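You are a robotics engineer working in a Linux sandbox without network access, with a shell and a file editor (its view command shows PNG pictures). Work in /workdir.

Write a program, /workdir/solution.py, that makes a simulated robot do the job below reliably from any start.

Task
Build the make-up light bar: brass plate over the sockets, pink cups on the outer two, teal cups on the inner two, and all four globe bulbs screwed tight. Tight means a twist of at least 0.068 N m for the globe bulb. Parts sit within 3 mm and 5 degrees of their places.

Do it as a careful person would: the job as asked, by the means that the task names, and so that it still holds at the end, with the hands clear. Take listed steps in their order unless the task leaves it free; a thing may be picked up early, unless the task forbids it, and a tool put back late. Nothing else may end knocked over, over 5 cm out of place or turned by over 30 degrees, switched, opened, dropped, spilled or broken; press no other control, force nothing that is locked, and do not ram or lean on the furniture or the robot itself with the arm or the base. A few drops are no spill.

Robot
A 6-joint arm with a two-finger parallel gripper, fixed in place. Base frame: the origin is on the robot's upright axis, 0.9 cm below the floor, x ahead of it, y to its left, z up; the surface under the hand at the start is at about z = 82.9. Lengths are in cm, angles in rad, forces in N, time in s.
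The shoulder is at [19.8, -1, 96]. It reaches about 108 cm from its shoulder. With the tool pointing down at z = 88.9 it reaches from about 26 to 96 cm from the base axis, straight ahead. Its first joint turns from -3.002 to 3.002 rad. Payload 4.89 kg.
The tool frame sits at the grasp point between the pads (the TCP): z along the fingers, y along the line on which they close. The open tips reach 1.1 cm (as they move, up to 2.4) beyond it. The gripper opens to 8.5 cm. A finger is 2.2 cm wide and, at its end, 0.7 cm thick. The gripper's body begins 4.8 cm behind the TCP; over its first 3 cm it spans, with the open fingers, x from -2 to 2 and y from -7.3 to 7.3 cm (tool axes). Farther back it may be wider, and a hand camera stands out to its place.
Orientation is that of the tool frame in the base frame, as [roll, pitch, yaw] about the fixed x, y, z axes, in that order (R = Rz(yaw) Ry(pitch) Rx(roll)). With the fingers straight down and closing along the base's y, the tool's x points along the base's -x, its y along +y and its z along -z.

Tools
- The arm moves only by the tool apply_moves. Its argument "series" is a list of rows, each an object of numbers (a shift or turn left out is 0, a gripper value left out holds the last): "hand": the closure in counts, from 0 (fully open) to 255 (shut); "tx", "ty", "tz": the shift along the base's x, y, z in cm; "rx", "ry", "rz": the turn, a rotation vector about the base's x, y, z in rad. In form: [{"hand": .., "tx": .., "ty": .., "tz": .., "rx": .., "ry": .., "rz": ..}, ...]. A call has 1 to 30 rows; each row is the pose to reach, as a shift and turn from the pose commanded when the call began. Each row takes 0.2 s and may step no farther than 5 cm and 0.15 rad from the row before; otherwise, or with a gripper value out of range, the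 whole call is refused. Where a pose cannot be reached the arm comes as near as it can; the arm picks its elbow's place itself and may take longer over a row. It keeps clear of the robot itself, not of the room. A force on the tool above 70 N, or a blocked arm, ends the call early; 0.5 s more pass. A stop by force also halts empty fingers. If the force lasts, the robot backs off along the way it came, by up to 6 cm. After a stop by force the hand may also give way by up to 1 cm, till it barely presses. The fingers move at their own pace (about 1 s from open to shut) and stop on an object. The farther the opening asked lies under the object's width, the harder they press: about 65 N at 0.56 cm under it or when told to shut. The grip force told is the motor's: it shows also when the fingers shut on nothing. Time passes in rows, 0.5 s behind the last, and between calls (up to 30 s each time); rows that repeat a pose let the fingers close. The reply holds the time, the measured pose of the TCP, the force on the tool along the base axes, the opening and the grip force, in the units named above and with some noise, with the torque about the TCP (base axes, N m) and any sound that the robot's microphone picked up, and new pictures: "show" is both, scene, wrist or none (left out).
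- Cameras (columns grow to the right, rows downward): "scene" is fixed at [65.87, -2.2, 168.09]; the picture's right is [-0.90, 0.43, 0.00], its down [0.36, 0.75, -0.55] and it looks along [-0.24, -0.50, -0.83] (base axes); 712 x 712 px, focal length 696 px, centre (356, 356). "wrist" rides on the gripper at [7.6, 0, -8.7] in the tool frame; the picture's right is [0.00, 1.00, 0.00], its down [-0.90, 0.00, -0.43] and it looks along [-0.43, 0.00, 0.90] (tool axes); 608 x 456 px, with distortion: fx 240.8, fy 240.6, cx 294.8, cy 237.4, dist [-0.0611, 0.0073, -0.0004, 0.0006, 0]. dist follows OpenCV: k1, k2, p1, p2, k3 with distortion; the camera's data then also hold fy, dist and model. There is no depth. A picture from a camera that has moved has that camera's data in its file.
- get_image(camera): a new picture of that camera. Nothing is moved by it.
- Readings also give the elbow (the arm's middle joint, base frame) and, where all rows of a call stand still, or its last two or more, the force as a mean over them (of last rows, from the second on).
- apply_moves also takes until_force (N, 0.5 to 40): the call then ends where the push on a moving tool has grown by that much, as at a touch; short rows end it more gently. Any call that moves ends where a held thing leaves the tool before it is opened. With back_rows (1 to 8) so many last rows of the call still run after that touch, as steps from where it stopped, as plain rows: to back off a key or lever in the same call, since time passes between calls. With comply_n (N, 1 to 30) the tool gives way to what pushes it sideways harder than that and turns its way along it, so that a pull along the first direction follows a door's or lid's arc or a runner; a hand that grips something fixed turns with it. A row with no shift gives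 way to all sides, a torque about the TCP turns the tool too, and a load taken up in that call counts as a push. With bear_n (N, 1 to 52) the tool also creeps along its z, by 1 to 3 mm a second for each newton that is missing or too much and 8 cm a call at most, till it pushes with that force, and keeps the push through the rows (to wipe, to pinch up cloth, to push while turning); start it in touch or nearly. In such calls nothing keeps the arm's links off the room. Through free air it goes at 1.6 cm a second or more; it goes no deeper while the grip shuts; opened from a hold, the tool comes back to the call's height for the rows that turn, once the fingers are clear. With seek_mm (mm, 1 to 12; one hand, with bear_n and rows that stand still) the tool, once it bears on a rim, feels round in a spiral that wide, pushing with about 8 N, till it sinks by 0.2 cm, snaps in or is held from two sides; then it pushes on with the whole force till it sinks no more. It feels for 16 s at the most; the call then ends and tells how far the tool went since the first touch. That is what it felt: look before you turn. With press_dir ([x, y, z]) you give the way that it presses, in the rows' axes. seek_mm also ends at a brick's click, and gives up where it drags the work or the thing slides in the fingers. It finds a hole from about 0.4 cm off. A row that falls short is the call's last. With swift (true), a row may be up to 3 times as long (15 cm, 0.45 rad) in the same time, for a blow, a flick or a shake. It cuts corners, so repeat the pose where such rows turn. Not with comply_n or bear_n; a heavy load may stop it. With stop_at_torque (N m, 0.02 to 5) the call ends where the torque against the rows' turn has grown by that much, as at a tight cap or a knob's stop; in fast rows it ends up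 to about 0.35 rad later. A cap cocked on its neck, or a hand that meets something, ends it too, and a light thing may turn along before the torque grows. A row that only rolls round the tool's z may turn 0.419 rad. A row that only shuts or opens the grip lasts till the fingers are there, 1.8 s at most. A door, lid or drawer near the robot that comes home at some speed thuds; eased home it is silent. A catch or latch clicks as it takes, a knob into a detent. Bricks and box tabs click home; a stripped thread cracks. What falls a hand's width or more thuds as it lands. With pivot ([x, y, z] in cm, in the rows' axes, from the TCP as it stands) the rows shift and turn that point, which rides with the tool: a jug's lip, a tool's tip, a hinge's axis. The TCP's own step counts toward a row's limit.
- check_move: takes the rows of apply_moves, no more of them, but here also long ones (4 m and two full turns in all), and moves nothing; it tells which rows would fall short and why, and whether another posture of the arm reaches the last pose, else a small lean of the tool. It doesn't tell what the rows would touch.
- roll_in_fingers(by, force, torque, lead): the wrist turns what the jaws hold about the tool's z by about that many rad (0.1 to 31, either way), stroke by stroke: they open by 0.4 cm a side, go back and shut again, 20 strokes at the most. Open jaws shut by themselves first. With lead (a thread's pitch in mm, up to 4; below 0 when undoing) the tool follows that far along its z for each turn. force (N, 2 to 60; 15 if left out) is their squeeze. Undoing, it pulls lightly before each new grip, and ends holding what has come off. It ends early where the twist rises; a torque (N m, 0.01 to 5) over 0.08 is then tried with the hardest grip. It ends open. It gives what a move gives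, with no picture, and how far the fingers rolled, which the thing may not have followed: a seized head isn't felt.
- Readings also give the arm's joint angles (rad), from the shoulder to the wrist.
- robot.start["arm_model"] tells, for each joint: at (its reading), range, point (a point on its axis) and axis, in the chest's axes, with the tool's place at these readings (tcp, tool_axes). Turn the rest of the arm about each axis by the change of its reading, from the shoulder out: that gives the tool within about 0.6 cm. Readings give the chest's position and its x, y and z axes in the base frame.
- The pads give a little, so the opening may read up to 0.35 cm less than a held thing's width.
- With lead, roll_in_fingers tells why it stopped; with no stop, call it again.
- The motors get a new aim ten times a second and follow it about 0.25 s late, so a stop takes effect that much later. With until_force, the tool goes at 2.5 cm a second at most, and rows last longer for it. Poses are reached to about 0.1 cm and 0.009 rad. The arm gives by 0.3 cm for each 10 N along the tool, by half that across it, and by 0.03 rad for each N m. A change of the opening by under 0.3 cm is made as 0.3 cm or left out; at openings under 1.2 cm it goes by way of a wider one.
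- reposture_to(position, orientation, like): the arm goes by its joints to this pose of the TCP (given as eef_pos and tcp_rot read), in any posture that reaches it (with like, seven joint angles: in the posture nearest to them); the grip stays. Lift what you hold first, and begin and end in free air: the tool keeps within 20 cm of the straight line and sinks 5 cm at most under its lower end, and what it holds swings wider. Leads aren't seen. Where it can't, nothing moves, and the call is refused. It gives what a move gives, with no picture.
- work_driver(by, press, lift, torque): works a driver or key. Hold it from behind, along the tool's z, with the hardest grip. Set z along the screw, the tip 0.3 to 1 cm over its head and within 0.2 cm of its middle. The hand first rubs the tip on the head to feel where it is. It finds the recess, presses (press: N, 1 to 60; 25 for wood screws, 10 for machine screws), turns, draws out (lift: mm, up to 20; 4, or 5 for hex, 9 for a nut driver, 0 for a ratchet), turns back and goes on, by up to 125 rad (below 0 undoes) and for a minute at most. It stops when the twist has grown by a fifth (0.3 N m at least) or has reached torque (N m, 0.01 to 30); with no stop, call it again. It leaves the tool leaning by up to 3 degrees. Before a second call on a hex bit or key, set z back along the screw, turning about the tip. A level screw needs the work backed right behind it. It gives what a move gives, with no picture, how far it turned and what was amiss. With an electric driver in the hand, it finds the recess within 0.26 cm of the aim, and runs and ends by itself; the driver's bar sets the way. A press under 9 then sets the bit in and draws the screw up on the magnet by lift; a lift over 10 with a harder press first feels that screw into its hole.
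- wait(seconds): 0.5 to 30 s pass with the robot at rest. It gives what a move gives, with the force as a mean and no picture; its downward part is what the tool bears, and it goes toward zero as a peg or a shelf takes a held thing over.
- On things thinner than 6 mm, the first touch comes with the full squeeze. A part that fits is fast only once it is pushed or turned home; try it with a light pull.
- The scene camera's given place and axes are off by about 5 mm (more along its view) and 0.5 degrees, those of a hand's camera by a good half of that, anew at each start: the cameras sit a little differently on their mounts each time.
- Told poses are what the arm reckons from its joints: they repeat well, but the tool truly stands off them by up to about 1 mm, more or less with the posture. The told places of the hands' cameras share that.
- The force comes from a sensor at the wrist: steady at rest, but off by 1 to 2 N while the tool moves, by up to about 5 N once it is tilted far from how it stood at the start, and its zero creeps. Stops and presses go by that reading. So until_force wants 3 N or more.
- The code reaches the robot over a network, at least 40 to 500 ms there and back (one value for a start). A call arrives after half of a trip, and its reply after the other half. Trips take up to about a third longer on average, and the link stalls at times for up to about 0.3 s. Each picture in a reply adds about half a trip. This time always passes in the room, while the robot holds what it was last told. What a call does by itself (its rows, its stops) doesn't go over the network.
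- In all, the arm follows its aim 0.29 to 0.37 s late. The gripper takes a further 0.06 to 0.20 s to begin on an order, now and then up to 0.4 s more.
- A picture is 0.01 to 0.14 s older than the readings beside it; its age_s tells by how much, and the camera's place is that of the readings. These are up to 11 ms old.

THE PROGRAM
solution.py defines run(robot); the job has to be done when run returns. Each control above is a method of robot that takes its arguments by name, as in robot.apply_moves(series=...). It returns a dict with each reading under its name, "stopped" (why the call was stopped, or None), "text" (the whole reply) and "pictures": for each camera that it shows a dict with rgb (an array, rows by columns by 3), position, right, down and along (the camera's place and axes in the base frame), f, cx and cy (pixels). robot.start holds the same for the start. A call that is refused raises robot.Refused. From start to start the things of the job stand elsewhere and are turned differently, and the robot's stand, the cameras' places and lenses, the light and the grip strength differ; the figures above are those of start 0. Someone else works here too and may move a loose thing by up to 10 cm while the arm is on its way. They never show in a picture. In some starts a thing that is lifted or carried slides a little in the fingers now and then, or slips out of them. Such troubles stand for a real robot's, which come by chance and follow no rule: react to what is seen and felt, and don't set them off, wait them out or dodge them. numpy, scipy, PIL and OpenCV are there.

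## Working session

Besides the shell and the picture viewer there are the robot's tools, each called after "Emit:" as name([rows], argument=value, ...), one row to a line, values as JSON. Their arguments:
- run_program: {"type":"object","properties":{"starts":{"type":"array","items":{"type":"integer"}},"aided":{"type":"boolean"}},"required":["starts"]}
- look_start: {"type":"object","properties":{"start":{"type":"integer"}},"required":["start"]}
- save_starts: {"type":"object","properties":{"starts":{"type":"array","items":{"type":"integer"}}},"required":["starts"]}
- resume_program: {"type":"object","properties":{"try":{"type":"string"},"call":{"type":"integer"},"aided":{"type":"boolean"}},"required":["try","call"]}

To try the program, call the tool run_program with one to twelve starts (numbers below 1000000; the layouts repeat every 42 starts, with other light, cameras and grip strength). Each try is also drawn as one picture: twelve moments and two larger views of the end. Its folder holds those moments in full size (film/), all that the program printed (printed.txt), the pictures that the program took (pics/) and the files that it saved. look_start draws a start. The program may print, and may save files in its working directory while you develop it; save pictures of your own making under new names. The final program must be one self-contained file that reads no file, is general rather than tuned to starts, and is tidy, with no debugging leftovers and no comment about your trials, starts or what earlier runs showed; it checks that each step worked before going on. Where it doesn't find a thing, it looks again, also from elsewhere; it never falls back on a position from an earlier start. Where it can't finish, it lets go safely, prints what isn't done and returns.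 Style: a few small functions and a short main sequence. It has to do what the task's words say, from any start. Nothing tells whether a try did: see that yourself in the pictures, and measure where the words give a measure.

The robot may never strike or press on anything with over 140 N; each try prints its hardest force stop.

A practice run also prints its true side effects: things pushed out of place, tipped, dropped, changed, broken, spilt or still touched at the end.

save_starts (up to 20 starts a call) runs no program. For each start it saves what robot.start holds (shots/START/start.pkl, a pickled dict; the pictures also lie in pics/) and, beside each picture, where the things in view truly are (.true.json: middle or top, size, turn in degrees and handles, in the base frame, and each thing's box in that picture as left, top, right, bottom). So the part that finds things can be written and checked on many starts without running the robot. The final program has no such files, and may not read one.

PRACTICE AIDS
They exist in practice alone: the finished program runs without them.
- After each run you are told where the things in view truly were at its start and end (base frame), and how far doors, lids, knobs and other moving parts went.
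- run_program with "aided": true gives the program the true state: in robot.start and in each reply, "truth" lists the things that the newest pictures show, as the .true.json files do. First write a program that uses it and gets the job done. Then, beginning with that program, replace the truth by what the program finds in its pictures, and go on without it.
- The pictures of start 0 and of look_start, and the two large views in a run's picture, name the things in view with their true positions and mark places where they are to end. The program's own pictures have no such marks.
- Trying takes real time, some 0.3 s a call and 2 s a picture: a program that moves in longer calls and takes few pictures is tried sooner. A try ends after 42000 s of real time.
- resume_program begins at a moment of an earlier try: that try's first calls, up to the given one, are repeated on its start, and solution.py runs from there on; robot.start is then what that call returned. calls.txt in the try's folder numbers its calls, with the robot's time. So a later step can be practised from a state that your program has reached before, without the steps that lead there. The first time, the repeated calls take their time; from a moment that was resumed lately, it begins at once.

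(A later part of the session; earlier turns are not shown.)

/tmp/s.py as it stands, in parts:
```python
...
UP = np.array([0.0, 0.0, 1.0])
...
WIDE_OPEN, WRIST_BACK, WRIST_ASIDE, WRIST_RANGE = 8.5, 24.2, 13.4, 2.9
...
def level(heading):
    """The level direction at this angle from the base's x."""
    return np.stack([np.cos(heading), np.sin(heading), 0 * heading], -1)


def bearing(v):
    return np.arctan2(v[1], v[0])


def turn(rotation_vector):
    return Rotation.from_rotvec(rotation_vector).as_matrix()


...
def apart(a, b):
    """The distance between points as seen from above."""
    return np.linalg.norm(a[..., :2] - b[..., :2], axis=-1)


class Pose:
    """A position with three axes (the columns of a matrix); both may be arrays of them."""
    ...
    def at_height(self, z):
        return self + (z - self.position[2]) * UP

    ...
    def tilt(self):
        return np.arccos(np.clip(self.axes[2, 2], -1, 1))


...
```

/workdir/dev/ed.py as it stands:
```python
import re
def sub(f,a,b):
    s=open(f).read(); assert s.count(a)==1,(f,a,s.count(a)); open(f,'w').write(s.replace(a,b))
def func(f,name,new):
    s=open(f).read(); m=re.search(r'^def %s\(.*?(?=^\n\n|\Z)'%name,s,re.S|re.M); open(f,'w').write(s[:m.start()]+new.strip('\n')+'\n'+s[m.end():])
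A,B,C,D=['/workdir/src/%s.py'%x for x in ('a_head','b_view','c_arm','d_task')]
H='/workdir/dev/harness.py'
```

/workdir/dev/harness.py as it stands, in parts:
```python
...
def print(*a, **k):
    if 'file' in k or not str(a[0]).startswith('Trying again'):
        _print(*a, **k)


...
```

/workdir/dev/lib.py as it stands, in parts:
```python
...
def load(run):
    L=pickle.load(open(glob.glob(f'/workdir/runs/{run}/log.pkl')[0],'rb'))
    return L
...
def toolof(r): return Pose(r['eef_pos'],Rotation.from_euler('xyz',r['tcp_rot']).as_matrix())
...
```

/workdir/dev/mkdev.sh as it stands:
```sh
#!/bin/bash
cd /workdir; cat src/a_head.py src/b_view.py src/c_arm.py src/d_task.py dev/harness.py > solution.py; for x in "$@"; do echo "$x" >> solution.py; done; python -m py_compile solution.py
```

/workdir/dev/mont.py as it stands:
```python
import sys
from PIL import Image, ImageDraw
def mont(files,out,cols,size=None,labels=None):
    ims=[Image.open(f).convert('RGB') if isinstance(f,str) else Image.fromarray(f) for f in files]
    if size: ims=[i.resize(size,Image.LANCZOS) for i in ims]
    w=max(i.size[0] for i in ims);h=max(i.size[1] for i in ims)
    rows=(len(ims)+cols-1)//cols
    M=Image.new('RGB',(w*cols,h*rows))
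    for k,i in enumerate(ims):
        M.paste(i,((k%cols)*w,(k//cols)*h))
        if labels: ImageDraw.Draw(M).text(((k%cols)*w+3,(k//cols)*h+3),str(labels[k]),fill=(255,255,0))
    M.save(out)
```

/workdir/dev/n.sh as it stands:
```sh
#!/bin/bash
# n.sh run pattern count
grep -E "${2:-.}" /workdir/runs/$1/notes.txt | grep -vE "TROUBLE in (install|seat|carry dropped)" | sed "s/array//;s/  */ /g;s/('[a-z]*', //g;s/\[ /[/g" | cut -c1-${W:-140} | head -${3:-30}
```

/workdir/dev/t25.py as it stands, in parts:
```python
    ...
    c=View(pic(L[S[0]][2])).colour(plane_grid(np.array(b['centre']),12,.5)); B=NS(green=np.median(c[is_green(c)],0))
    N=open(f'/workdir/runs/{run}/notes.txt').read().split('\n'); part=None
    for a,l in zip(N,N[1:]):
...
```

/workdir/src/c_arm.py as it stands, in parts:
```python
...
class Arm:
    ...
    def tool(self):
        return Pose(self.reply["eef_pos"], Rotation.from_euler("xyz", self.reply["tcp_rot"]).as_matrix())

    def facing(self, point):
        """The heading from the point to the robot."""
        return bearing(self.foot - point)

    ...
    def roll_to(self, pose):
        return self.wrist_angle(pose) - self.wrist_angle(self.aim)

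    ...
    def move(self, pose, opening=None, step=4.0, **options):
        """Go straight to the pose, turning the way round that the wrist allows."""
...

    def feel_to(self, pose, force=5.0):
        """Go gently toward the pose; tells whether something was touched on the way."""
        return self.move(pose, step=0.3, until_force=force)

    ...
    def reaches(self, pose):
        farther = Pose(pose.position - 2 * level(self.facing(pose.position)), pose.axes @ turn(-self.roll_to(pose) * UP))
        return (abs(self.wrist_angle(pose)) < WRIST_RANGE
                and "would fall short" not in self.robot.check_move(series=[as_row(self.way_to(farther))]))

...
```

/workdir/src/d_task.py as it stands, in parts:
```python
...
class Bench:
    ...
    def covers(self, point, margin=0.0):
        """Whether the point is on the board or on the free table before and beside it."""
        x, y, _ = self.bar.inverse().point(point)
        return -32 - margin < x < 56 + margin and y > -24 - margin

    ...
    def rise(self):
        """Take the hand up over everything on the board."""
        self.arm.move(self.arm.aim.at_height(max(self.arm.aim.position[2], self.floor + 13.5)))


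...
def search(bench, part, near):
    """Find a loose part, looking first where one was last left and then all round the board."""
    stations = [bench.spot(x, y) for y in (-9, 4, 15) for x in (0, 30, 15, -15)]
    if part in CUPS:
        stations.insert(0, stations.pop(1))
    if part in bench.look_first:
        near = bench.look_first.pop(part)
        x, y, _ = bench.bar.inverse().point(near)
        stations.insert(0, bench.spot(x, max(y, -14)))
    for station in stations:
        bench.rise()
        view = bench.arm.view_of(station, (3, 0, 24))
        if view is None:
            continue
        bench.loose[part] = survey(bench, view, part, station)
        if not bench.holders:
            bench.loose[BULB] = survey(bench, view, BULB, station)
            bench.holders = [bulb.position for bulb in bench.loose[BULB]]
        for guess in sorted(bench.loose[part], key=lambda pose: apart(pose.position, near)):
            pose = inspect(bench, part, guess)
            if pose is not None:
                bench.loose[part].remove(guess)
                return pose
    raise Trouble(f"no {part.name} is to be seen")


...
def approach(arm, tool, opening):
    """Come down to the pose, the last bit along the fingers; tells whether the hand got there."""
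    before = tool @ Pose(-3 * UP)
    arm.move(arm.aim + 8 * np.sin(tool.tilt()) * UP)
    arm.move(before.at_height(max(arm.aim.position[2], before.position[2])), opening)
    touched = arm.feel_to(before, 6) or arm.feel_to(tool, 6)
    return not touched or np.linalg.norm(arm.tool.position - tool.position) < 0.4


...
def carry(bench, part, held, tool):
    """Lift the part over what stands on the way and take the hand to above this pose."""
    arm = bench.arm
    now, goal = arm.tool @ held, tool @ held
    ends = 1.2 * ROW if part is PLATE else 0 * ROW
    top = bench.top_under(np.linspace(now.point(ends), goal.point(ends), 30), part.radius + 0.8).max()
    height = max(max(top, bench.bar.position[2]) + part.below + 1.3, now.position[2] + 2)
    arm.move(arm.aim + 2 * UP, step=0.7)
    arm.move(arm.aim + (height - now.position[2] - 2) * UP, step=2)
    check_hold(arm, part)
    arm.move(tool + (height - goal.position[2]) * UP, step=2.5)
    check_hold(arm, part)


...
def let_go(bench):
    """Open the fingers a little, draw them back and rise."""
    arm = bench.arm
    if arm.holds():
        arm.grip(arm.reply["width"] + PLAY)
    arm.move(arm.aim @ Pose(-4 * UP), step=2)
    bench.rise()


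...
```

Emit:
run_program(starts=[23,33,34,35,36,37], aided=true)

```text
start 23: the program ran to its end; ended at 1472 s after 865 calls; force stops 0; side effects: none; picture: runs/031_start23/film.png
truly, at the start (base frame, cm): brass cover plate middle [43.0, -55.8, 84.7], turned -166.0 degrees; fluted socket cup middle [78.8, -35.9, 83.7], turned 59.0 degrees; fluted socket cup middle [74.2, -44.5, 84.9], turned -166.0 degrees; fluted socket cup middle [77.5, -57.3, 84.9], turned -166.0 degrees; fluted socket cup middle [75.8, -50.9, 84.9], turned -166.0 degrees; globe bulb middle [54.2, -62.5, 88.3], turned -166.0 degrees; globe bulb middle [46.5, -64.5, 88.3], turned -166.0 degrees; globe bulb middle [38.7, -66.4, 88.3], turned -166.0 degrees; globe bulb middle [31.0, -68.4, 88.3], turned -166.0 degrees; curling wand switch middle [13.9, -62.2, 87.2], turned to -0.0 degrees (shut 0.0, open 50.0); curling wand middle [4.3, -65.2, 84.6], turned -166.0 degrees; lavender oil bottle pump middle [-1.2, -77.8, 98.4], slid to -0.0 (shut 0.0, open 1.4); light bar base middle [40.8, -47.1, 86.2], turned -166.0 degrees; rechargeable cell middle [16.4, -72.5, 83.6], turned -146.0 degrees; rose face cloth middle [-14.0, -49.1, 83.0], its own corners [[-24.4, -63.1, 83.0], [-0.8, -59.7, 83.0], [-4.0, -35.8, 83.0], [-27.6, -39.2, 83.0]], 100% lying open; lavender oil bottle middle [-1.1, -78.4, 89.4], turned -166.0 degrees
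truly, at the end (base frame, cm): brass cover plate middle [40.8, -47.0, 85.7], turned -166.0 degrees; fluted socket cup middle [53.2, -44.0, 87.4], turned 23.0 degrees; fluted socket cup middle [36.8, -48.1, 87.4], turned 152.0 degrees; fluted socket cup middle [44.9, -46.1, 87.4], turned -145.0 degrees; fluted socket cup middle [28.5, -50.2, 87.4], turned 158.0 degrees; globe bulb middle [45.0, -46.1, 91.5], turned 179.0 degrees; globe bulb middle [53.2, -44.0, 91.5], turned -6.0 degrees; globe bulb middle [36.8, -48.2, 91.5], turned -173.0 degrees; globe bulb middle [28.5, -50.2, 91.5], turned -37.0 degrees; light bar base middle [40.9, -47.1, 86.2], turned -166.0 degrees; light bar work board middle [52.4, -53.5, 84.4], turned -166.0 degrees; wax heat dial middle [68.1, -64.2, 86.7], turned to 0.0 degrees (shut 0.0, open 140.0); wide middle drawer middle [64.9, -29.6, 72.4], slid to 0.0 (shut 0.0, open 24.0); wax warmer middle [70.2, -72.7, 86.5], turned -166.0 degrees; nail lamp button middle [45.3, -82.1, 93.6], slid to -0.0 (shut 0.0, open 0.3); roller heater switch middle [83.3, -63.1, 85.6], turned to -0.0 degrees (shut 0.0, open 50.0)
truly, parts that move: curling wand switch turns from 0 (shut) to 50 (open) degrees: -0 at the start, -0 to -0 on the way, -0 at the end; lavender oil bottle pump slides from 0 (shut) to 14 (open) mm: -0 at the start, -0 to -0 on the way, -0 at the end; nail lamp button slides from 0 (shut) to 3 (open) mm: -0 at the start, -0 to -0 on the way, -0 at the end; wax heat dial turns from 0 (shut) to 140 (open) degrees: 0 at the start, 0 to 0 on the way, 0 at the end; roller drawer slides from 0 (shut) to 240 (open) mm: 45.4 at the start, 45.4 to 45.4 on the way, 45.4 at the end; wide middle drawer slides from 0 (shut) to 240 (open)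 mm: 0 at the start, 0 to 0 on the way, 0 at the end; roller heater switch turns from 0 (shut) to 50 (open) degrees: -0 at the start, -0 to -0 on the way, -0 at the end; hair dryer switch turns from 0 (shut) to 50 (open) degrees: -0 at the start, -0 to -0 on the way, -0 at the end
The light bar is built.

start 33: the program ran to its end; ended at 1586 s after 964 calls; force stops 0; side effects: bar bulb2 on the floor; picture: runs/031_start33/film.png
truly, at the start (base frame, cm): brass cover plate middle [51.0, 35.7, 83.4], turned -76.0 degrees; fluted socket cup middle [28.6, 67.3, 83.1], turned 31.0 degrees; fluted socket cup middle [39.8, 66.9, 83.6], turned -76.0 degrees; fluted socket cup middle [52.6, 70.1, 83.6], turned -76.0 degrees; fluted socket cup middle [46.2, 68.5, 83.6], turned -76.0 degrees; globe bulb middle [57.7, 46.9, 87.0], turned -76.0 degrees; globe bulb middle [59.7, 39.1, 87.0], turned -76.0 degrees; globe bulb middle [61.6, 31.3, 87.0], turned -76.0 degrees; globe bulb middle [63.5, 23.6, 87.0], turned -76.0 degrees
truly, at the end (base frame, cm): brass cover plate middle [42.3, 33.5, 84.4], turned -76.0 degrees; fluted socket cup middle [39.3, 45.9, 86.1], turned -8.0 degrees; fluted socket cup middle [43.4, 29.3, 86.1], turned -149.0 degrees; fluted socket cup middle [41.3, 37.6, 86.1], turned -134.0 degrees; fluted socket cup middle [45.3, 21.1, 86.1], turned -122.0 degrees; globe bulb middle [41.3, 37.6, 90.2], turned -84.0 degrees; globe bulb middle [43.3, 29.4, 90.2], turned -82.0 degrees; globe bulb middle [-2.1, 18.5, 6.5], turned 41.0 degrees; globe bulb middle [45.4, 21.1, 90.2], turned -174.0 degrees; light bar base middle [42.3, 33.5, 84.9], turned -76.0 degrees; curling wand switch middle [57.3, 6.5, 85.9], turned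 to -0.0 degrees (shut 0.0, open 50.0); curling wand middle [60.2, -3.0, 83.3], turned -76.0 degrees
truly, parts that move: wax heat dial turns from 0 (shut) to 140 (open) degrees: 0 at the start, 0 to 0 on the way, 0 at the end; nail lamp button slides from 0 (shut) to 3 (open) mm: -0 at the start, -0 to -0 on the way, -0 at the end; curling wand switch turns from 0 (shut) to 50 (open) degrees: -0 at the start, -0 to -0 on the way, -0 at the end; hair dryer switch turns from 0 (shut) to 50 (open) degrees: -0 at the start, -0 to -0 on the way, -0 at the end; roller heater switch turns from 0 (shut) to 50 (open) degrees: -0 at the start, -0 to -0 on the way, -0 at the end; roller heater lid turns from 0 (shut) to 95 (open) degrees: -0 at the start, -0 to -0 on the way, -0 at the end; sprung minus contact slides from 0 (shut) to 4 (open) mm: -0 at the start, -0 to -0 on the way, -0 at the end; lavender oil bottle pump slides from 0 (shut) to 14 (open) mm: -0 at the start, -0 to -0 on the way, -0 at the end
solution.py:368: RuntimeWarning: invalid value encountered in arccos
  across = level(bearing(wrist - self.foot) + np.arccos(WRIST_ASIDE / apart(wrist, self.foot)))
FAILED bulb 3 this step does not work out
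The light bar is built.

start 34: the program ran to its end; ended at 1508 s after 784 calls; force stops 0; side effects: none; picture: runs/031_start34/film.png
truly, at the start (base frame, cm): brass cover plate middle [44.2, -60.1, 83.8], turned -172.0 degrees; fluted socket cup middle [73.6, -36.8, 82.8], turned -51.0 degrees; fluted socket cup middle [76.4, -52.3, 84.0], turned -172.0 degrees; fluted socket cup middle [78.2, -65.4, 84.0], turned -172.0 degrees; fluted socket cup middle [77.3, -58.8, 84.0], turned -172.0 degrees; globe bulb middle [54.6, -67.9, 87.4], turned -172.0 degrees; globe bulb middle [46.7, -69.0, 87.4], turned -172.0 degrees; globe bulb middle [38.7, -70.1, 87.4], turned -172.0 degrees; globe bulb middle [30.8, -71.2, 87.4], turned -172.0 degrees; curling wand switch middle [14.5, -63.2, 86.3], turned to -0.0 degrees (shut 0.0, open 50.0); light bar base middle [43.0, -51.2, 85.3], turned -172.0 degrees; curling wand middle [4.7, -65.1, 83.7], turned -172.0 degrees; rechargeable cell middle [15.9, -73.7, 82.7], turned -152.0 degrees; light bar work board middle [53.8, -58.8, 83.5], turned -172.0 degrees; lavender oil bottle pump middle [-2.2, -77.0, 97.5], slid to -0.0 (shut 0.0, open 1.4); nail lamp button middle [43.5, -86.4, 92.7], slid to -0.0 (shut 0.0, open 0.3)
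truly, at the end (base frame, cm): brass cover plate middle [43.1, -50.6, 84.8], turned -173.0 degrees; fluted socket cup middle [55.6, -49.1, 86.5], turned -110.0 degrees; fluted socket cup middle [38.8, -51.2, 86.5], turned 120.0 degrees; fluted socket cup middle [47.3, -50.2, 86.5], turned 145.0 degrees; fluted socket cup middle [30.4, -52.3, 86.5], turned 156.0 degrees; globe bulb middle [55.7, -49.1, 90.6], turned 84.0 degrees; globe bulb middle [47.3, -50.1, 90.6], turned 149.0 degrees; globe bulb middle [30.4, -52.2, 90.6], turned 175.0 degrees; globe bulb middle [38.8, -51.2, 90.6], turned 19.0 degrees; light bar base middle [43.0, -50.6, 85.3], turned -173.0 degrees; light bar work board middle [53.8, -58.4, 83.5], turned -173.0 degrees; wax heat dial middle [68.1, -71.1, 85.8], turned to 0.0 degrees (shut 0.0, open 140.0); wide middle drawer middle [68.9, -36.4, 71.5], slid to 0.0 (shut 0.0, open 24.0); wax warmer middle [69.4, -79.8, 85.6], turned -172.0 degrees; roller heater switch middle [83.4, -71.8, 84.7], turned to -0.0 degrees (shut 0.0, open 50.0); hair dryer middle [90.7, -58.7, 85.4], turned -172.0 degrees
truly, parts that move: curling wand switch turns from 0 (shut) to 50 (open) degrees: -0 at the start, -0 to -0 on the way, -0 at the end; lavender oil bottle pump slides from 0 (shut) to 14 (open) mm: -0 at the start, -0 to -0 on the way, -0 at the end; nail lamp button slides from 0 (shut) to 3 (open) mm: -0 at the start, -0 to -0 on the way, -0 at the end; wax heat dial turns from 0 (shut) to 140 (open) degrees: 0 at the start, 0 to 0 on the way, 0 at the end; roller drawer slides from 0 (shut) to 240 (open) mm: 0 at the start, 0 to 0 on the way, 0 at the end; wide middle drawer slides from 0 (shut) to 240 (open) mm: 0 at the start, 0 to 0 on the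 way, 0 at the end; roller heater switch turns from 0 (shut) to 50 (open) degrees: -0 at the start, -0 to -0 on the way, -0 at the end; hair dryer switch turns from 0 (shut) to 50 (open) degrees: -0 at the start, -0 to -0 on the way, -0 at the end
The light bar is built.

start 35: the program ran to its end; ended at 1378 s after 669 calls; force stops 0; side effects: none; picture: runs/031_start35/film.png
truly, at the start (base frame, cm): brass cover plate middle [67.4, 14.4, 84.7], turned -102.0 degrees; fluted socket cup middle [56.6, 47.5, 83.8], turned -143.0 degrees; fluted socket cup middle [70.8, 47.4, 85.0], turned -102.0 degrees; fluted socket cup middle [83.7, 44.7, 85.0], turned -102.0 degrees; fluted socket cup middle [77.2, 46.0, 85.0], turned -102.0 degrees; globe bulb middle [78.2, 21.5, 88.3], turned -102.0 degrees; globe bulb middle [76.6, 13.7, 88.3], turned -102.0 degrees; globe bulb middle [75.0, 5.9, 88.3], turned -102.0 degrees; globe bulb middle [73.4, -2.0, 88.3], turned -102.0 degrees; light bar base middle [58.5, 16.2, 86.3], turned -102.0 degrees; light bar work board middle [69.3, 23.9, 84.5], turned -102.0 degrees; curling wand switch middle [60.4, -14.6, 87.2], turned to -0.0 degrees (shut 0.0, open 50.0); nail lamp button middle [92.0, 4.9, 93.7], slid to -0.0 (shut 0.0, open 0.3); wax heat dial middle [85.8, 33.3, 86.8], turned to 0.0 degrees (shut 0.0, open 140.0); curling wand middle [58.9, -24.5, 84.6], turned -102.0 degrees
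truly, at the end (base frame, cm): brass cover plate middle [58.4, 16.3, 85.7], turned -102.0 degrees; fluted socket cup middle [56.0, 3.8, 87.5], turned 165.0 degrees; fluted socket cup middle [57.7, 12.1, 87.5], turned -150.0 degrees; fluted socket cup middle [59.3, 20.5, 87.5], turned -115.0 degrees; fluted socket cup middle [61.0, 28.8, 87.5], turned -147.0 degrees; globe bulb middle [59.4, 20.4, 91.5], turned -123.0 degrees; globe bulb middle [78.8, 30.1, 85.9], turned 117.0 degrees; globe bulb middle [55.9, 3.8, 91.5], turned -104.0 degrees; globe bulb middle [57.6, 12.1, 91.5], turned 20.0 degrees; wax heat dial middle [85.8, 33.3, 86.8], turned to 0.0 degrees (shut 0.0, open 140.0); wax warmer middle [94.4, 31.5, 86.5], turned -102.0 degrees; light bar work board middle [69.3, 23.9, 84.5], turned -102.0 degrees; roller heater switch middle [91.5, 47.4, 85.6], turned to -0.0 degrees (shut 0.0, open 50.0); nail lamp middle [91.1, 10.7, 88.0], turned -102.0 degrees; light bar base middle [58.5, 16.3, 86.3], turned -102.0 degrees; wax warmer cord middle [108.4, 35.9, 91.1]
truly, parts that move: curling wand switch turns from 0 (shut) to 50 (open) degrees: -0 at the start, -0 to -0 on the way, -0 at the end; nail lamp button slides from 0 (shut) to 3 (open) mm: -0 at the start, -0 to -0 on the way, -0 at the end; wax heat dial turns from 0 (shut) to 140 (open) degrees: 0 at the start, 0 to 0 on the way, 0 at the end; roller heater switch turns from 0 (shut) to 50 (open) degrees: -0 at the start, -0 to -0 on the way, -0 at the end; hair dryer switch turns from 0 (shut) to 50 (open) degrees: -0 at the start, -0 to -0 on the way, -0 at the end; roller heater lid turns from 0 (shut) to 95 (open) degrees: -0 at the start, -0 to -0 on the way, -0 at the end; sprung minus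 contact slides from 0 (shut) to 4 (open) mm: -0 at the start, -0 to -0 on the way, -0 at the end
FAILED bulb 3 the hand did not get where it was sent
Stopped: the hand did not get where it was sent. Not done: the bulb in socket 4, tightening bulb 4.

start 36: the program ran to its end; ended at 1782 s after 945 calls; force stops 0; side effects: green cell was pushed out of place; picture: runs/031_start36/film.png
truly, at the start (base frame, cm): brass cover plate middle [63.6, 13.2, 83.6], turned -100.0 degrees; fluted socket cup middle [57.3, 51.1, 83.5], turned 127.0 degrees; fluted socket cup middle [65.9, 46.3, 83.8], turned -100.0 degrees; fluted socket cup middle [78.9, 44.0, 83.8], turned -100.0 degrees; fluted socket cup middle [72.4, 45.2, 83.8], turned -100.0 degrees; globe bulb middle [74.2, 20.7, 87.2], turned -100.0 degrees; globe bulb middle [72.9, 12.8, 87.2], turned -100.0 degrees; globe bulb middle [71.5, 4.9, 87.2], turned -100.0 degrees; globe bulb middle [70.2, -3.0, 87.2], turned -100.0 degrees; curling wand switch middle [57.6, -16.0, 86.1], turned to -0.0 degrees (shut 0.0, open 50.0); lavender oil bottle pump middle [65.7, -36.2, 97.3], slid to -0.0 (shut 0.0, open 1.4); curling wand middle [56.4, -26.0, 83.5], turned -100.0 degrees; rechargeable cell middle [68.0, -17.9, 82.5], turned -80.0 degrees; lavender oil bottle middle [66.3, -36.3, 88.3], turned -100.0 degrees; light bar base middle [54.7, 14.7, 85.1], turned -100.0 degrees; sprung minus contact middle [80.1, -20.9, 84.1], slid to -0.0 (shut 0.0, open 0.4)
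truly, at the end (base frame, cm): brass cover plate middle [54.7, 14.7, 84.6], turned -100.0 degrees; fluted socket cup middle [56.9, 27.3, 86.3], turned 113.0 degrees; fluted socket cup middle [53.9, 10.6, 86.3], turned -87.0 degrees; fluted socket cup middle [55.5, 18.9, 86.3], turned -142.0 degrees; fluted socket cup middle [52.5, 2.1, 86.3], turned -137.0 degrees; globe bulb middle [55.4, 18.9, 90.4], turned -85.0 degrees; globe bulb middle [54.0, 10.5, 90.4], turned -157.0 degrees; globe bulb middle [52.6, 2.2, 90.4], turned -100.0 degrees; globe bulb middle [70.5, -22.0, 83.6], turned 19.0 degrees; light bar base middle [54.7, 14.7, 85.1], turned -100.0 degrees; roller drawer middle [40.1, -5.7, 69.5], slid to 0.0 (shut 0.0, open 24.0)
truly, parts that move: curling wand switch turns from 0 (shut) to 50 (open) degrees: -0 at the start, -0 to -0 on the way, -0 at the end; lavender oil bottle pump slides from 0 (shut) to 14 (open) mm: -0 at the start, -0 to -0 on the way, -0 at the end; sprung minus contact slides from 0 (shut) to 4 (open) mm: -0 at the start, -0 to -0 on the way, -0 at the end; nail lamp button slides from 0 (shut) to 3 (open) mm: -0 at the start, -0 to -0 on the way, -0 at the end; wax heat dial turns from 0 (shut) to 140 (open) degrees: 0 at the start, 0 to 0 on the way, 0 at the end; roller drawer slides from 0 (shut) to 240 (open) mm: 0 at the start, 0 to 0 on the way, 0 at the end; wide middle drawer slides from 0 (shut) to 240 (open) mm: 0 at the start, 0 to 0 on the way, 0 at the end; hair dryer switch turns from 0 (shut) to 50 (open) degrees: -0 at the start, -0 to -0 on the way, -0 at the end
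FAILED bulb 3 this step does not work out
The light bar is built.

start 37: the program ran to its end; ended at 454 s after 232 calls; force stops 0; side effects: none; picture: runs/031_start37/film.png
truly, at the start (base frame, cm): brass cover plate middle [53.1, 42.8, 84.2], turned -82.0 degrees; fluted socket cup middle [38.5, 74.0, 84.4], turned -82.0 degrees; fluted socket cup middle [45.0, 75.0, 84.4], turned -82.0 degrees; fluted socket cup middle [58.1, 76.9, 84.4], turned -82.0 degrees; fluted socket cup middle [51.6, 75.9, 84.4], turned -82.0 degrees; globe bulb middle [60.8, 53.2, 87.8], turned -82.0 degrees; globe bulb middle [62.0, 45.3, 87.8], turned -82.0 degrees; globe bulb middle [63.1, 37.4, 87.8], turned -82.0 degrees; globe bulb middle [64.3, 29.5, 87.8], turned -82.0 degrees; lavender oil bottle pump middle [70.3, -3.5, 97.9], slid to -0.0 (shut 0.0, open 1.4); curling wand switch middle [56.4, 13.2, 86.7], turned to -0.0 degrees (shut 0.0, open 50.0); curling wand middle [58.3, 3.3, 84.1], turned -82.0 degrees; lavender oil bottle middle [70.9, -3.4, 88.9], turned -82.0 degrees; rose face cloth middle [40.4, -13.3, 82.5], its own corners [[53.3, -25.1, 82.5], [52.4, -1.2, 82.5], [28.2, -1.9, 82.5], [29.1, -25.8, 82.5]], 100% lying open; rechargeable cell middle [66.8, 14.6, 83.1], turned -62.0 degrees; oil diffuser lid middle [84.0, 0.0, 93.0], turned to -0.0 degrees (shut 0.0, open 100.0)
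truly, at the end (base frame, cm): brass cover plate middle [51.6, 42.9, 84.2], turned -80.0 degrees; fluted socket cup middle [38.5, 74.0, 84.4], turned -82.0 degrees; fluted socket cup middle [45.0, 75.0, 84.4], turned -82.0 degrees; fluted socket cup middle [58.1, 76.9, 84.4], turned -82.0 degrees; fluted socket cup middle [51.6, 75.9, 84.4], turned -82.0 degrees; globe bulb middle [60.8, 53.2, 87.8], turned -82.0 degrees; globe bulb middle [62.0, 45.3, 87.8], turned -82.0 degrees; globe bulb middle [63.1, 37.4, 87.8], turned -82.0 degrees; globe bulb middle [64.3, 29.5, 87.8], turned -82.0 degrees; light bar base middle [44.1, 41.5, 85.7], turned -82.0 degrees; light bar work board middle [51.7, 52.4, 83.9], turned -82.0 degrees; wax heat dial middle [63.9, 66.8, 86.2], turned to 0.0 degrees (shut 0.0, open 140.0); nail lamp button middle [79.4, 42.3, 93.1], slid to -0.0 (shut 0.0, open 0.3); nail lamp middle [76.6, 47.4, 87.5], turned -82.0 degrees; wax warmer middle [72.6, 68.1, 86.0], turned -82.0 degrees; curling wand switch middle [56.4, 13.2, 86.7], turned to -0.0 degrees (shut 0.0, open 50.0)
truly, parts that move: lavender oil bottle pump slides from 0 (shut) to 14 (open) mm: -0 at the start, -0 to -0 on the way, -0 at the end; curling wand switch turns from 0 (shut) to 50 (open) degrees: -0 at the start, -0 to -0 on the way, -0 at the end; oil diffuser lid turns from 0 (shut) to 100 (open) degrees: -0 at the start, -0 to -0 on the way, -0 at the end; nail lamp button slides from 0 (shut) to 3 (open) mm: -0 at the start, -0 to -0 on the way, -0 at the end; wax heat dial turns from 0 (shut) to 140 (open) degrees: 0 at the start, 0 to 0 on the way, 0 at the end; roller drawer slides from 0 (shut) to 240 (open) mm: 0 at the start, 0 to 0 on the way, 0 at the end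; wide middle drawer slides from 0 (shut) to 240 (open) mm: 0 at the start, 0 to 0 on the way, 0 at the end
Stopped: this step does not work out. Not done: the brass plate, the pink cup on socket 1, the pink cup on socket 4, the teal cup on socket 2, the teal cup on socket 3, the bulb in socket 1, tightening bulb 1, the bulb in socket 2, tightening bulb 2, the bulb in socket 3, tightening bulb 3, the bulb in socket 4, tightening bulb 4.
```

```bash
cd /workdir/dev; W=110 ./n.sh 031_start37 "INJ|TRUTH|inspect|PULL|BUMP|picked|TROUBLE|survey brass" 24; echo; W=120 ./n.sh 031_start35 "==|INJ|inspect|BUMP|picked|TROUBLE|STOP|SETDOWN" 300 | tail -12
```

```text
22 32.0 survey brass plate [[0.0, -0.0, 1.3]]
40 40.1 inspect q 1.45 [0.03 -0.01 1.4 ] tilt 0.4 err (([-0.04, 0.01, -0.18]), 0)
46 54.1 picked 5.6 29.1 [0.06 0. 0.9 ] lean 0.00 slant 0.00 head 180
48 56.5 INJECT ('brass plate', None) 1 4
70 88.8 TRUTH [[-0.0, 3.3, 1.1], 6)]
76 95.2 survey brass plate [[-0.0, 3.2, 1.6]]
82 101.1 inspect q 1.46 [0.01 3.23 1.73] tilt 6.3 err (([-0.03, 0.03, -0.15]), 6)
87 116.3 PULLED [-4.24 -0.12 4.06] [-0.2, -0.6, 0.5]
109 144.9 TRUTH [[-0.0, 1.1, 0.8], 0)]
115 151.0 survey brass plate [[-0.1, 1.0, 1.4]]
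121 156.7 inspect q 1.43 [-0.05 1.07 1.4 ] tilt 0.2 err (([-0. , -0.01, -0.18]), 0)
127 171.4 picked 5.6 29.5 [0.02 0. 0.9 ] lean 0.00 slant 0.00 head -176
130 175.4 TROUBLE in carry the brass plate is not in the fingers
151 203.8 TRUTH [[0.3, 1.4, 0.8], 180)]
157 210.2 survey brass plate [[0.3, 1.3, 0.3]]
163 216.0 inspect q 1.20 [0.29 1.36 0.24] tilt 2.2 err (([0.09, -0.01, -1.34]), 180)
168 229.1 BUMP [0.29 1.36 1.14] short [0.05 -0.01 0.55] lean 0.00 head -178
168 229.1 TROUBLE in pick something is in the way round the brass plate
189 257.8 TRUTH [[0.3, 1.4, 0.8], 180)]
194 263.9 survey brass plate [[0.3, 1.3, 0.2]]
200 269.5 inspect q 1.21 [0.32 1.37 0.27] tilt 7.6 err (([0.15, 0.02, -1.31]), 180)
205 283.0 BUMP [1.72 1.53 1.16] short [0.01 0.15 1.07] lean 0.13 head -178
205 283.0 TROUBLE in pick something is in the way round the brass plate
226 312.1 TRUTH [[0.3, 1.4, 0.8], 180)]

746 1185.5 INJECT 2) 3 5
749 1193.5 == install bulb 2
781 1229.5 inspect q 1.40 [9.18 -9.31 5.74] tilt 0.0 err (([0.03, 0.05, -0.05]), 0)
788 1243.6 picked 4.95 16.1 [0.04 -0. 0.54] lean 0.25 slant 0.25 head 112
806 1266.8 == install bulb 3
823 1280.2 inspect q 1.30 [20.04 -0.14 2.5 ] tilt 0.0 err (([1.03, -0.86, -0.89]), 67)
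830 1296.1 picked 4.95 16.8 [-0.05 -0. 0.48] lean 0.36 slant 0.75 head 61
832 1299.7 INJECT 3) 10 13
835 1309.0 == install bulb 3
871 1346.8 inspect q 1.26 [18.72 -9.31 2.48] tilt 0.0 err (([1.14, 0.71, -0.91]), 67)
878 1362.0 picked 4.95 16.3 [-0.07 -0. 0.48] lean 0.38 slant 0.75 head 133
880 1365.5 TROUBLE in carry the hand did not get where it was sent
```

```bash
cd /workdir/dev; for s in 36 33; do awk '/== install bulb 3/{f=1} f' ../runs/031_start$s/notes.txt | grep -E "INJ|inspect|BUMP|picked|TROUBLE in (pick|search|carry)|STOP|SETDOWN" | sed "s/array//;s/  */ /g" | cut -c1-100 | head -8; grep TRUTH ../runs/031_start$s/notes.txt | grep globe | sed "s/('globe', //g" | awk '{k=$0; sub(/^[0-9]+ [0-9.]+ /,"",k); if(k!=p)print; p=k}' | cut -c1-130 | head -8; echo; done
```

```text
964 1264.2 TROUBLE in search no bulb is to be seen
1094 1337.3 inspect q 0.00 [-7.13 36.75 0.54] tilt 0.0 err (([-27.8 , 1.91, -8.48]), 0)
1094 1337.3 TROUBLE in search no bulb is to be seen
1227 1410.1 inspect q 0.00 [-7.28 36.72 0.6 ] tilt 0.0 err (([-27.78, 1.76, -8.42]), 0)
1227 1410.1 TROUBLE in search no bulb is to be seen
1359 1482.8 inspect q 0.00 [-7.21 36.74 0.51] tilt 0.0 err (([-27.8 , 1.83, -8.5 ]), 0)
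1359 1482.8 TROUBLE in search no bulb is to be seen
1494 1555.5 inspect q 0.00 [-7.24 36.79 0.56] tilt 0.0 err (([-27.85, 1.8 , -8.46]), 0)
572 880.8 TRUTH [[9.2, -9.2, 4.4], 0), [1.2, -9.3, 4.4], 0), [-6.8, -9.2, 4.4], 0), [-33.5, -12.8, 0.8], 67)]
662 981.3 TRUTH [[9.1, -9.2, 4.4], 0), [2.3, 1.6, 2.0], 67), [-12.8, 9.0, 7.6], 0), [-33.6, -12.7, 0.8], 67)]
749 1087.3 TRUTH [[-9.7, 3.1, 2.0], 67), [-4.3, 9.0, 7.6], 0), [-12.8, 9.1, 7.6], 0), [-33.6, -12.7, 0.8], 67)]
797 1151.7 TRUTH [[23.9, 3.2, 2.0], 67), [-4.3, 9.0, 7.6], 0), [-12.8, 9.1, 7.6], 0), [-33.6, -12.7, 0.8], 67)]

962 1139.8 inspect q 0.60 [13.34 8.23 -0.84] tilt 0.0 err (([-1.47, 9.11, -9.88]), 0)
969 1150.6 inspect q 0.41 [13.42 8.57 2.12] tilt 0.0 err (([-1.83, 9.11, -6.92]), 0)
1001 1169.1 inspect q 0.00 [-7.07 36.58 0.56] tilt 0.0 err (([-26.02, -9.38, -8.48]), 0)
1001 1169.1 TROUBLE in search no bulb is to be seen
1139 1231.7 inspect q 0.00 [-7.06 36.57 0.56] tilt 0.0 err (([-26.01, -9.36, -8.47]), 0)
1139 1231.7 TROUBLE in search no bulb is to be seen
1270 1289.3 TROUBLE in search no bulb is to be seen
1395 1346.2 TROUBLE in search no bulb is to be seen
630 866.0 TRUTH [[9.2, -9.1, 4.4], 0), [1.1, -9.2, 4.4], 0), [-6.9, -9.1, 4.4], 0), [-11.4, -2.7, 2.0], 67)]
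719 964.5 TRUTH [[9.2, -9.1, 4.4], 0), [1.1, -9.2, 4.4], 0), [-12.9, 9.1, 7.6], 0)]
805 1051.5 TRUTH [[9.1, -9.2, 4.4], 0), [-4.3, 9.0, 7.6], 0), [-12.7, 9.0, 7.6], 0)]
```

```bash
cd /workdir/dev && cat > calls.py <<'EOF'
from lib import *
np.set_printoptions(precision=1)
L=load(sys.argv[1])
for i in range(int(sys.argv[2]),min(len(L),int(sys.argv[3]))):
    n,k,r=L[i]
    if n=='apply_moves':
        e=k['series'][-1]
        print(i,r['clock'],len(k['series']),np.array([e.get(a,0) for a in ('tx','ty','tz')]),'->',np.array(r['eef_pos']),'lean %.2f'%(np.pi-toolof(r).tilt()),r['width'],r['gripper_force'],r['contact_force'],(r['stopped'] or '')[:70], np.array(r['joint angles']) if len(sys.argv)>4 else '')
EOF
python calls.py 031_start37 124 133; python calls.py 031_start35 876 886 j; ls ../runs/031_start37/film
```

```text
124 161.7 12 [-0.  0.  0.] -> [52.  42.6 94.4] lean 0.00 7.0 0.0 [0.1, -0.3, -0.4]  
125 166.4 20 [ 0.   0.  -5.7] -> [52.  42.6 88.7] lean 0.00 7.0 0.0 [0.3, -0.4, 0.2]  
126 169.1 10 [ 0.  0. -3.] -> [52.  42.6 85.7] lean 0.00 7.0 0.0 [0.4, -0.5, -0.1]  
127 171.4 3 [0. 0. 0.] -> [52.  42.6 85.7] lean 0.00 5.6 29.5 [1.0, -0.4, 0.0]  
128 172.7 3 [0. 0. 2.] -> [52.  42.6 87.6] lean 0.00 5.6 28.7 [0.6, -0.7, -2.1]  
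129 173.8 2 [0.  0.  3.9] -> [52.  42.6 91.5] lean 0.00 5.6 29.0 [0.5, -0.2, -2.6]  
130 175.4 4 [-7.9 -1.1  0. ] -> [44.1 41.6 91.5] lean 0.00 5.21 0.0 [0.5, 0.3, -0.5] stopped in row 4: the held thing left the tool; the commanded pose is  
131 176.7 3 [ 0. -0.  4.] -> [44.1 41.6 95.5] lean 0.00 5.21 0.0 [0.5, -0.6, -0.7]  
132 177.6 1 [0.  0.  1.3] -> [44.1 41.6 96.9] lean 0.01 5.21 0.1 [0.3, -0.1, -0.7]  
876 1356.7 22 [ 0.3  0.2 -6.4] -> [80.9 31.7 89.6] lean 0.38 6.39 0.0 [1.3, -0.9, -1.0]  [ 0.3  1.3  0.   0.   1.   1.7 -0.2]
877 1359.7 10 [-0.8 -0.7 -2.8] -> [80.2 31.  86.9] lean 0.38 6.39 0.0 [1.4, -1.1, -0.3]  [ 0.3  1.2  0.   0.4  1.2  1.7 -0.2]
878 1362.0 3 [0. 0. 0.] -> [80.2 31.  86.9] lean 0.38 4.95 16.3 [1.4, -1.0, -0.5]  [ 0.3  1.2  0.   0.4  1.2  1.7 -0.2]
879 1363.6 3 [0. 0. 2.] -> [80.2 31.  88.9] lean 0.38 4.95 16.3 [1.5, -0.7, -1.1]  [ 0.3  1.2  0.   0.3  1.2  1.7 -0.2]
880 1365.5 4 [0.  0.  6.7] -> [80.1 30.9 93.8] lean 0.38 4.95 16.6 [1.3, -1.1, -1.1]  [ 0.3  1.3  0.   0.   1.   1.7 -0.2]
881 1370.8 28 [ 0.   0.  -9.9] -> [80.  30.9 86.9] lean 0.38 4.95 16.8 [1.0, -1.0, -0.1] stopped in row 22: the force on the tool changed by as much as was ask [ 0.3  1.2  0.   0.4  1.2  1.7 -0.2]
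882 1372.9 3 [0. 0. 0.] -> [80.  30.9 86.9] lean 0.38 6.39 0.0 [1.4, -1.0, -0.7]  [ 0.3  1.2  0.   0.4  1.2  1.7 -0.2]
883 1374.3 2 [1.1 1.  3.7] -> [80.9 31.8 90.2] lean 0.37 6.39 0.0 [1.3, -0.8, -1.1]  [ 0.3  1.3  0.   0.   1.   1.7 -0.2]
884 1375.5 2 [0.  0.  7.3] -> [80.8 31.7 91.3] lean 0.37 6.39 0.0 [1.3, -0.5, -1.0]  [ 0.3  1.3  0.   0.   1.   1.7 -0.2]
885 1377.8 20 [0. 0. 6.] -> [80.5 31.6 92.7] lean 0.36 6.39 0.0 [1.3, -1.0, -0.6]  [ 0.3  1.3  0.   0.   1.   1.7 -0.2]
00_0s.png
01_26s.png
02_52s.png
03_75s.png
04_101s.png
05_131s.png
06_171s.png
07_216s.png
08_271s.png
09_312s.png
10_389s.png
11_454s.png
```

```bash
cd /workdir/dev && cat > t26.py <<'EOF'
from lib import *
import os
for f in sorted(glob.glob('/workdir/runs/*/log.pkl')):
    run=f.split('/')[-2]
    if not os.path.exists(f'/workdir/runs/{run}/notes.txt') or (len(sys.argv)>1 and run[:3] not in sys.argv[1:]): continue
    L=load(run); N=[l.split() for l in open(f'/workdir/runs/{run}/notes.txt') if l.split() and l.split()[0].isdigit()]
    ev=[i for i,l in enumerate(L) if l[0]=='apply_moves' and 'left the tool' in str(l[2].get('stopped'))]
    inj=[int(n[0]) for n in N if 'INJECT' in n]
    ev=[i for i in ev if not any(abs(i-j)<3 for j in inj)]
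    out=[]
    for i in ev:
        cur=[n for n in N if int(n[0])<=i and '==' in n]
        out.append(' '.join(cur[-1][3:]) if cur else '?')
    if out: print(run,out)
    else: print(run[-7:].replace('start','s'),end=' ')
EOF
python t26.py
```

```text
_s1 014_start1 ['?']
_s2 _s3 _s4 _s5 _s6 _s8 _s1 _s4 _s7 _s1 s10 s11 018_start4 ['install brass plate None']
_s7 _s9 _s9 _s9 s12 s12 s12 s21 s22 s21 s19 029_start20 ['install teal cup 2']
029_start23 ['install pink cup 0']
s24 s25 s26 s27 s28 s30 s31 s32 _s4 031_start23 ['install pink cup 0', 'install teal cup 1']
s33 s34 s35 s36 031_start37 ['install brass plate None']
```

```bash
cd /workdir/dev && python - <<'EOF'
from ed import *
sub(C,'''    def feel_to(self''','''    def hover(self, pose, opening=None, step=4.0):
        """Go to a pose in free air, or a little inward of it if the arm's reach ends before it."""
        try:
            self.move(pose, opening, step)
        except Trouble:
            if self.reply["stopped"]:
                raise
            self.move(pose + 4 * level(self.facing(pose.position)), opening, step)

    def feel_to(self''')
sub(C,'''        across = level(bearing(wrist - self.foot) + np.arccos(WRIST_ASIDE / apart(wrist, self.foot)))''',
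'''        across = level(bearing(wrist - self.foot) + np.arccos(min(WRIST_ASIDE / apart(wrist, self.foot), 1)))''')
sub(C,'''        farther = Pose(pose.position - 2 * level(self.facing(pose.position)), pose.axes @ turn(-self.roll_to(pose) * UP))
''','''        """Whether the tool can take the pose, with some reach and some turn of the wrist to spare."""
        unrolled = Pose(pose.position, pose.axes @ turn(-self.roll_to(pose) * UP))
        farther = unrolled + -2 * level(self.facing(pose.position))
''')
sub(D,"self.arm.move(self.arm.aim.at_height(max(","self.arm.hover(self.arm.aim.at_height(max(")
sub(D,"arm.move(arm.aim + 8 * np.sin(tool.tilt()) * UP)\n    arm.move(before","arm.hover(arm.aim + 8 * np.sin(tool.tilt()) * UP)\n    arm.hover(before")
sub(D,"arm.move(arm.aim + (height - now.position[2] - 2) * UP, step=2)","arm.hover(arm.aim + (height - now.position[2] - 2) * UP, step=2)")
sub(D,"arm.move(arm.aim @ Pose(-4 * UP), step=2)","arm.move(arm.aim @ Pose(-4 * UP), step=2, until_force=20)")
sub(D,"return -32 - margin < x < 56 + margin and y > -24 - margin","return -40 - margin < x < 56 + margin and -24 - margin < y < 21 + margin")
sub(D,"for y in (-9, 4, 15) for x in (0, 30, 15, -15)]","for y in (-9, 4, 15) for x in (0, 30, 15, -20)]")
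EOF
cat mock.py | head -70
```

```text
"""Kinematic stand-in: catches plain coding errors."""
import sys,os
os.chdir('/tmp'); open('notes.txt','w').close()
exec(open('/workdir/solution.py').read())
sys.path.insert(0,'/workdir/dev'); import truth as TR
S=TR.start(int(sys.argv[1]) if len(sys.argv)>1 else 1); T=TR.things(int(sys.argv[1]) if len(sys.argv)>1 else 1)
pl=[t for t in T if 'plate' in t['name']][0]; K=Pose(np.array(pl['centre'])-.75*UP,turn(np.radians(pl['yaw']+180)*UP))
W=[[PLATE,K+1.5*UP]]+[[c,K@Pose(p)] for c,p in ((PINK,(33,-3.3,2)),(TEAL,(33,3.3,2)),(TEAL,(33,-9.9,2)))]+[[PINK,K@Pose((35,13,1.6),turn([-.4,0,0]))]]+[[BULB,K@Pose((x,-9.2,5.8))] for x in (9.2,1.2,-6.8,-14.8)]
class R:
    Refused=RuntimeError; start=S
    def __init__(s): s.t=Pose(S['eef_pos'],Rotation.from_euler('xyz',S['tcp_rot']).as_matrix()); s.w=8.5; s.h=None; s.clock=0; s.turn=0
    def check_move(s,series):
        p=s.t.position+[series[-1][k] for k in ('tx','ty','tz')]; return {}
    def apply_moves(s,series,**o):
        t0=s.t; last=np.zeros(6); stopped=None; tq=0
        for r in series:
            w=np.array([r.get(k,0) for k in ('tx','ty','tz','rx','ry','rz')]); d=w-last; last=w
            assert np.linalg.norm(d[:3])<=5 and (np.linalg.norm(d[3:])<=.15 or np.linalg.norm(np.cross(d[3:],t0.axes[:,2]))<.01 and abs(d[5])<.419),d
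            s.t=Pose(t0.position+w[:3],turn(w[3:])@t0.axes); s.clock+=.2
            if 'hand' in r:
                s.w=8.5*(1-r['hand']/255)
                if s.h and s.w>s.h[0][0].width: s.h=None; s.turn=0 if s.turn>18.8 else s.turn
                for x in W:
                    if not s.h and s.w<x[0].width and np.linalg.norm((x[1].inverse().point(s.t.point([0,0,x[0].grip])))*[x[0] is not PLATE,1,1])<1: s.h=(x,s.t.inverse()@x[1])
            if s.h:
                s.h[0][1]=s.t@s.h[1]; s.w=s.h[0][0].width
                if 'stop_at_torque' in o:
                    s.turn-=d[5]
                    if s.turn>18.85: stopped='torque'; break
                elif 'until_force' in o and any(np.linalg.norm(s.h[0][1].position-K.point([x,9,SOCKET_TOP+s.h[0][0].seat-.2]))<.35 for x in (0,*ROW[:,0])): stopped='touch'; break
        assert len(series)<=30; s.clock+=1
        return dict(eef_pos=s.t.position,tcp_rot=Rotation.from_matrix(s.t.axes).as_euler('xyz'),width=s.w,gripper_force=20*bool(s.h),stopped=stopped,clock=round(s.clock),torque=[0,0,.3*(s.turn>18.8)],contact_force=[0,0,0],text='',pictures={'wrist':S['pictures']['wrist']} if 'show' in o else {})
find_bar=lambda arm:(arm.swing_toward(K.position),(K@Pose([0,9,SOCKET_TOP]),np.ones(3)))[1]
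calibrate=lambda arm,bar:bar
survey=lambda b,v,part,c:[p for k,p in W if k is part and apart(p.position,c)<20 and all(apart(p.position,q.position)>2.5 for kk,q in b.placed if kk is part)]
def locate(b,v,part,g,r,a=None): return fit(v,part.outline,g,r)
def fit(views,outline,guess,reach,along=None):
    p=min([p for k,p in W if k.outline is outline or outline is stem_outline and k is BULB],key=lambda p:np.linalg.norm(p.position-guess.position)); return p,float(np.linalg.norm(p.position-guess.position)<2)
see_socket=lambda v,g,r:g
if len(sys.argv)>2: exec(sys.argv[2])
run(R()); print(open('notes.txt').read()[-int(os.environ.get('N',1500)):]); print([(K.inverse().point(p.position).round(1).tolist(),round(p.tilt(),2)) for k,p in W])
```

```bash
cd /workdir && sed -i 's/^see_socket=lambda v,g,r:g/see_socket=lambda v,g,r:g; is_tinted=lambda *a:True/' dev/mock.py && dev/mkdev.sh && cd dev && N=2 timeout 500 python mock.py 2>&1 | tail -4 | cut -c1-200
```

```text
The light bar is built.
]

[([0.0, 9.0, 2.6], np.float64(0.0)), ([-12.7, 9.0, 4.6], np.float64(0.0)), ([-4.3, 9.0, 4.6], np.float64(0.0)), ([4.3, 9.0, 4.6], np.float64(0.0)), ([12.8, 9.0, 4.6], np.float64(0.0)), ([12.8, 9.0, 8.
```

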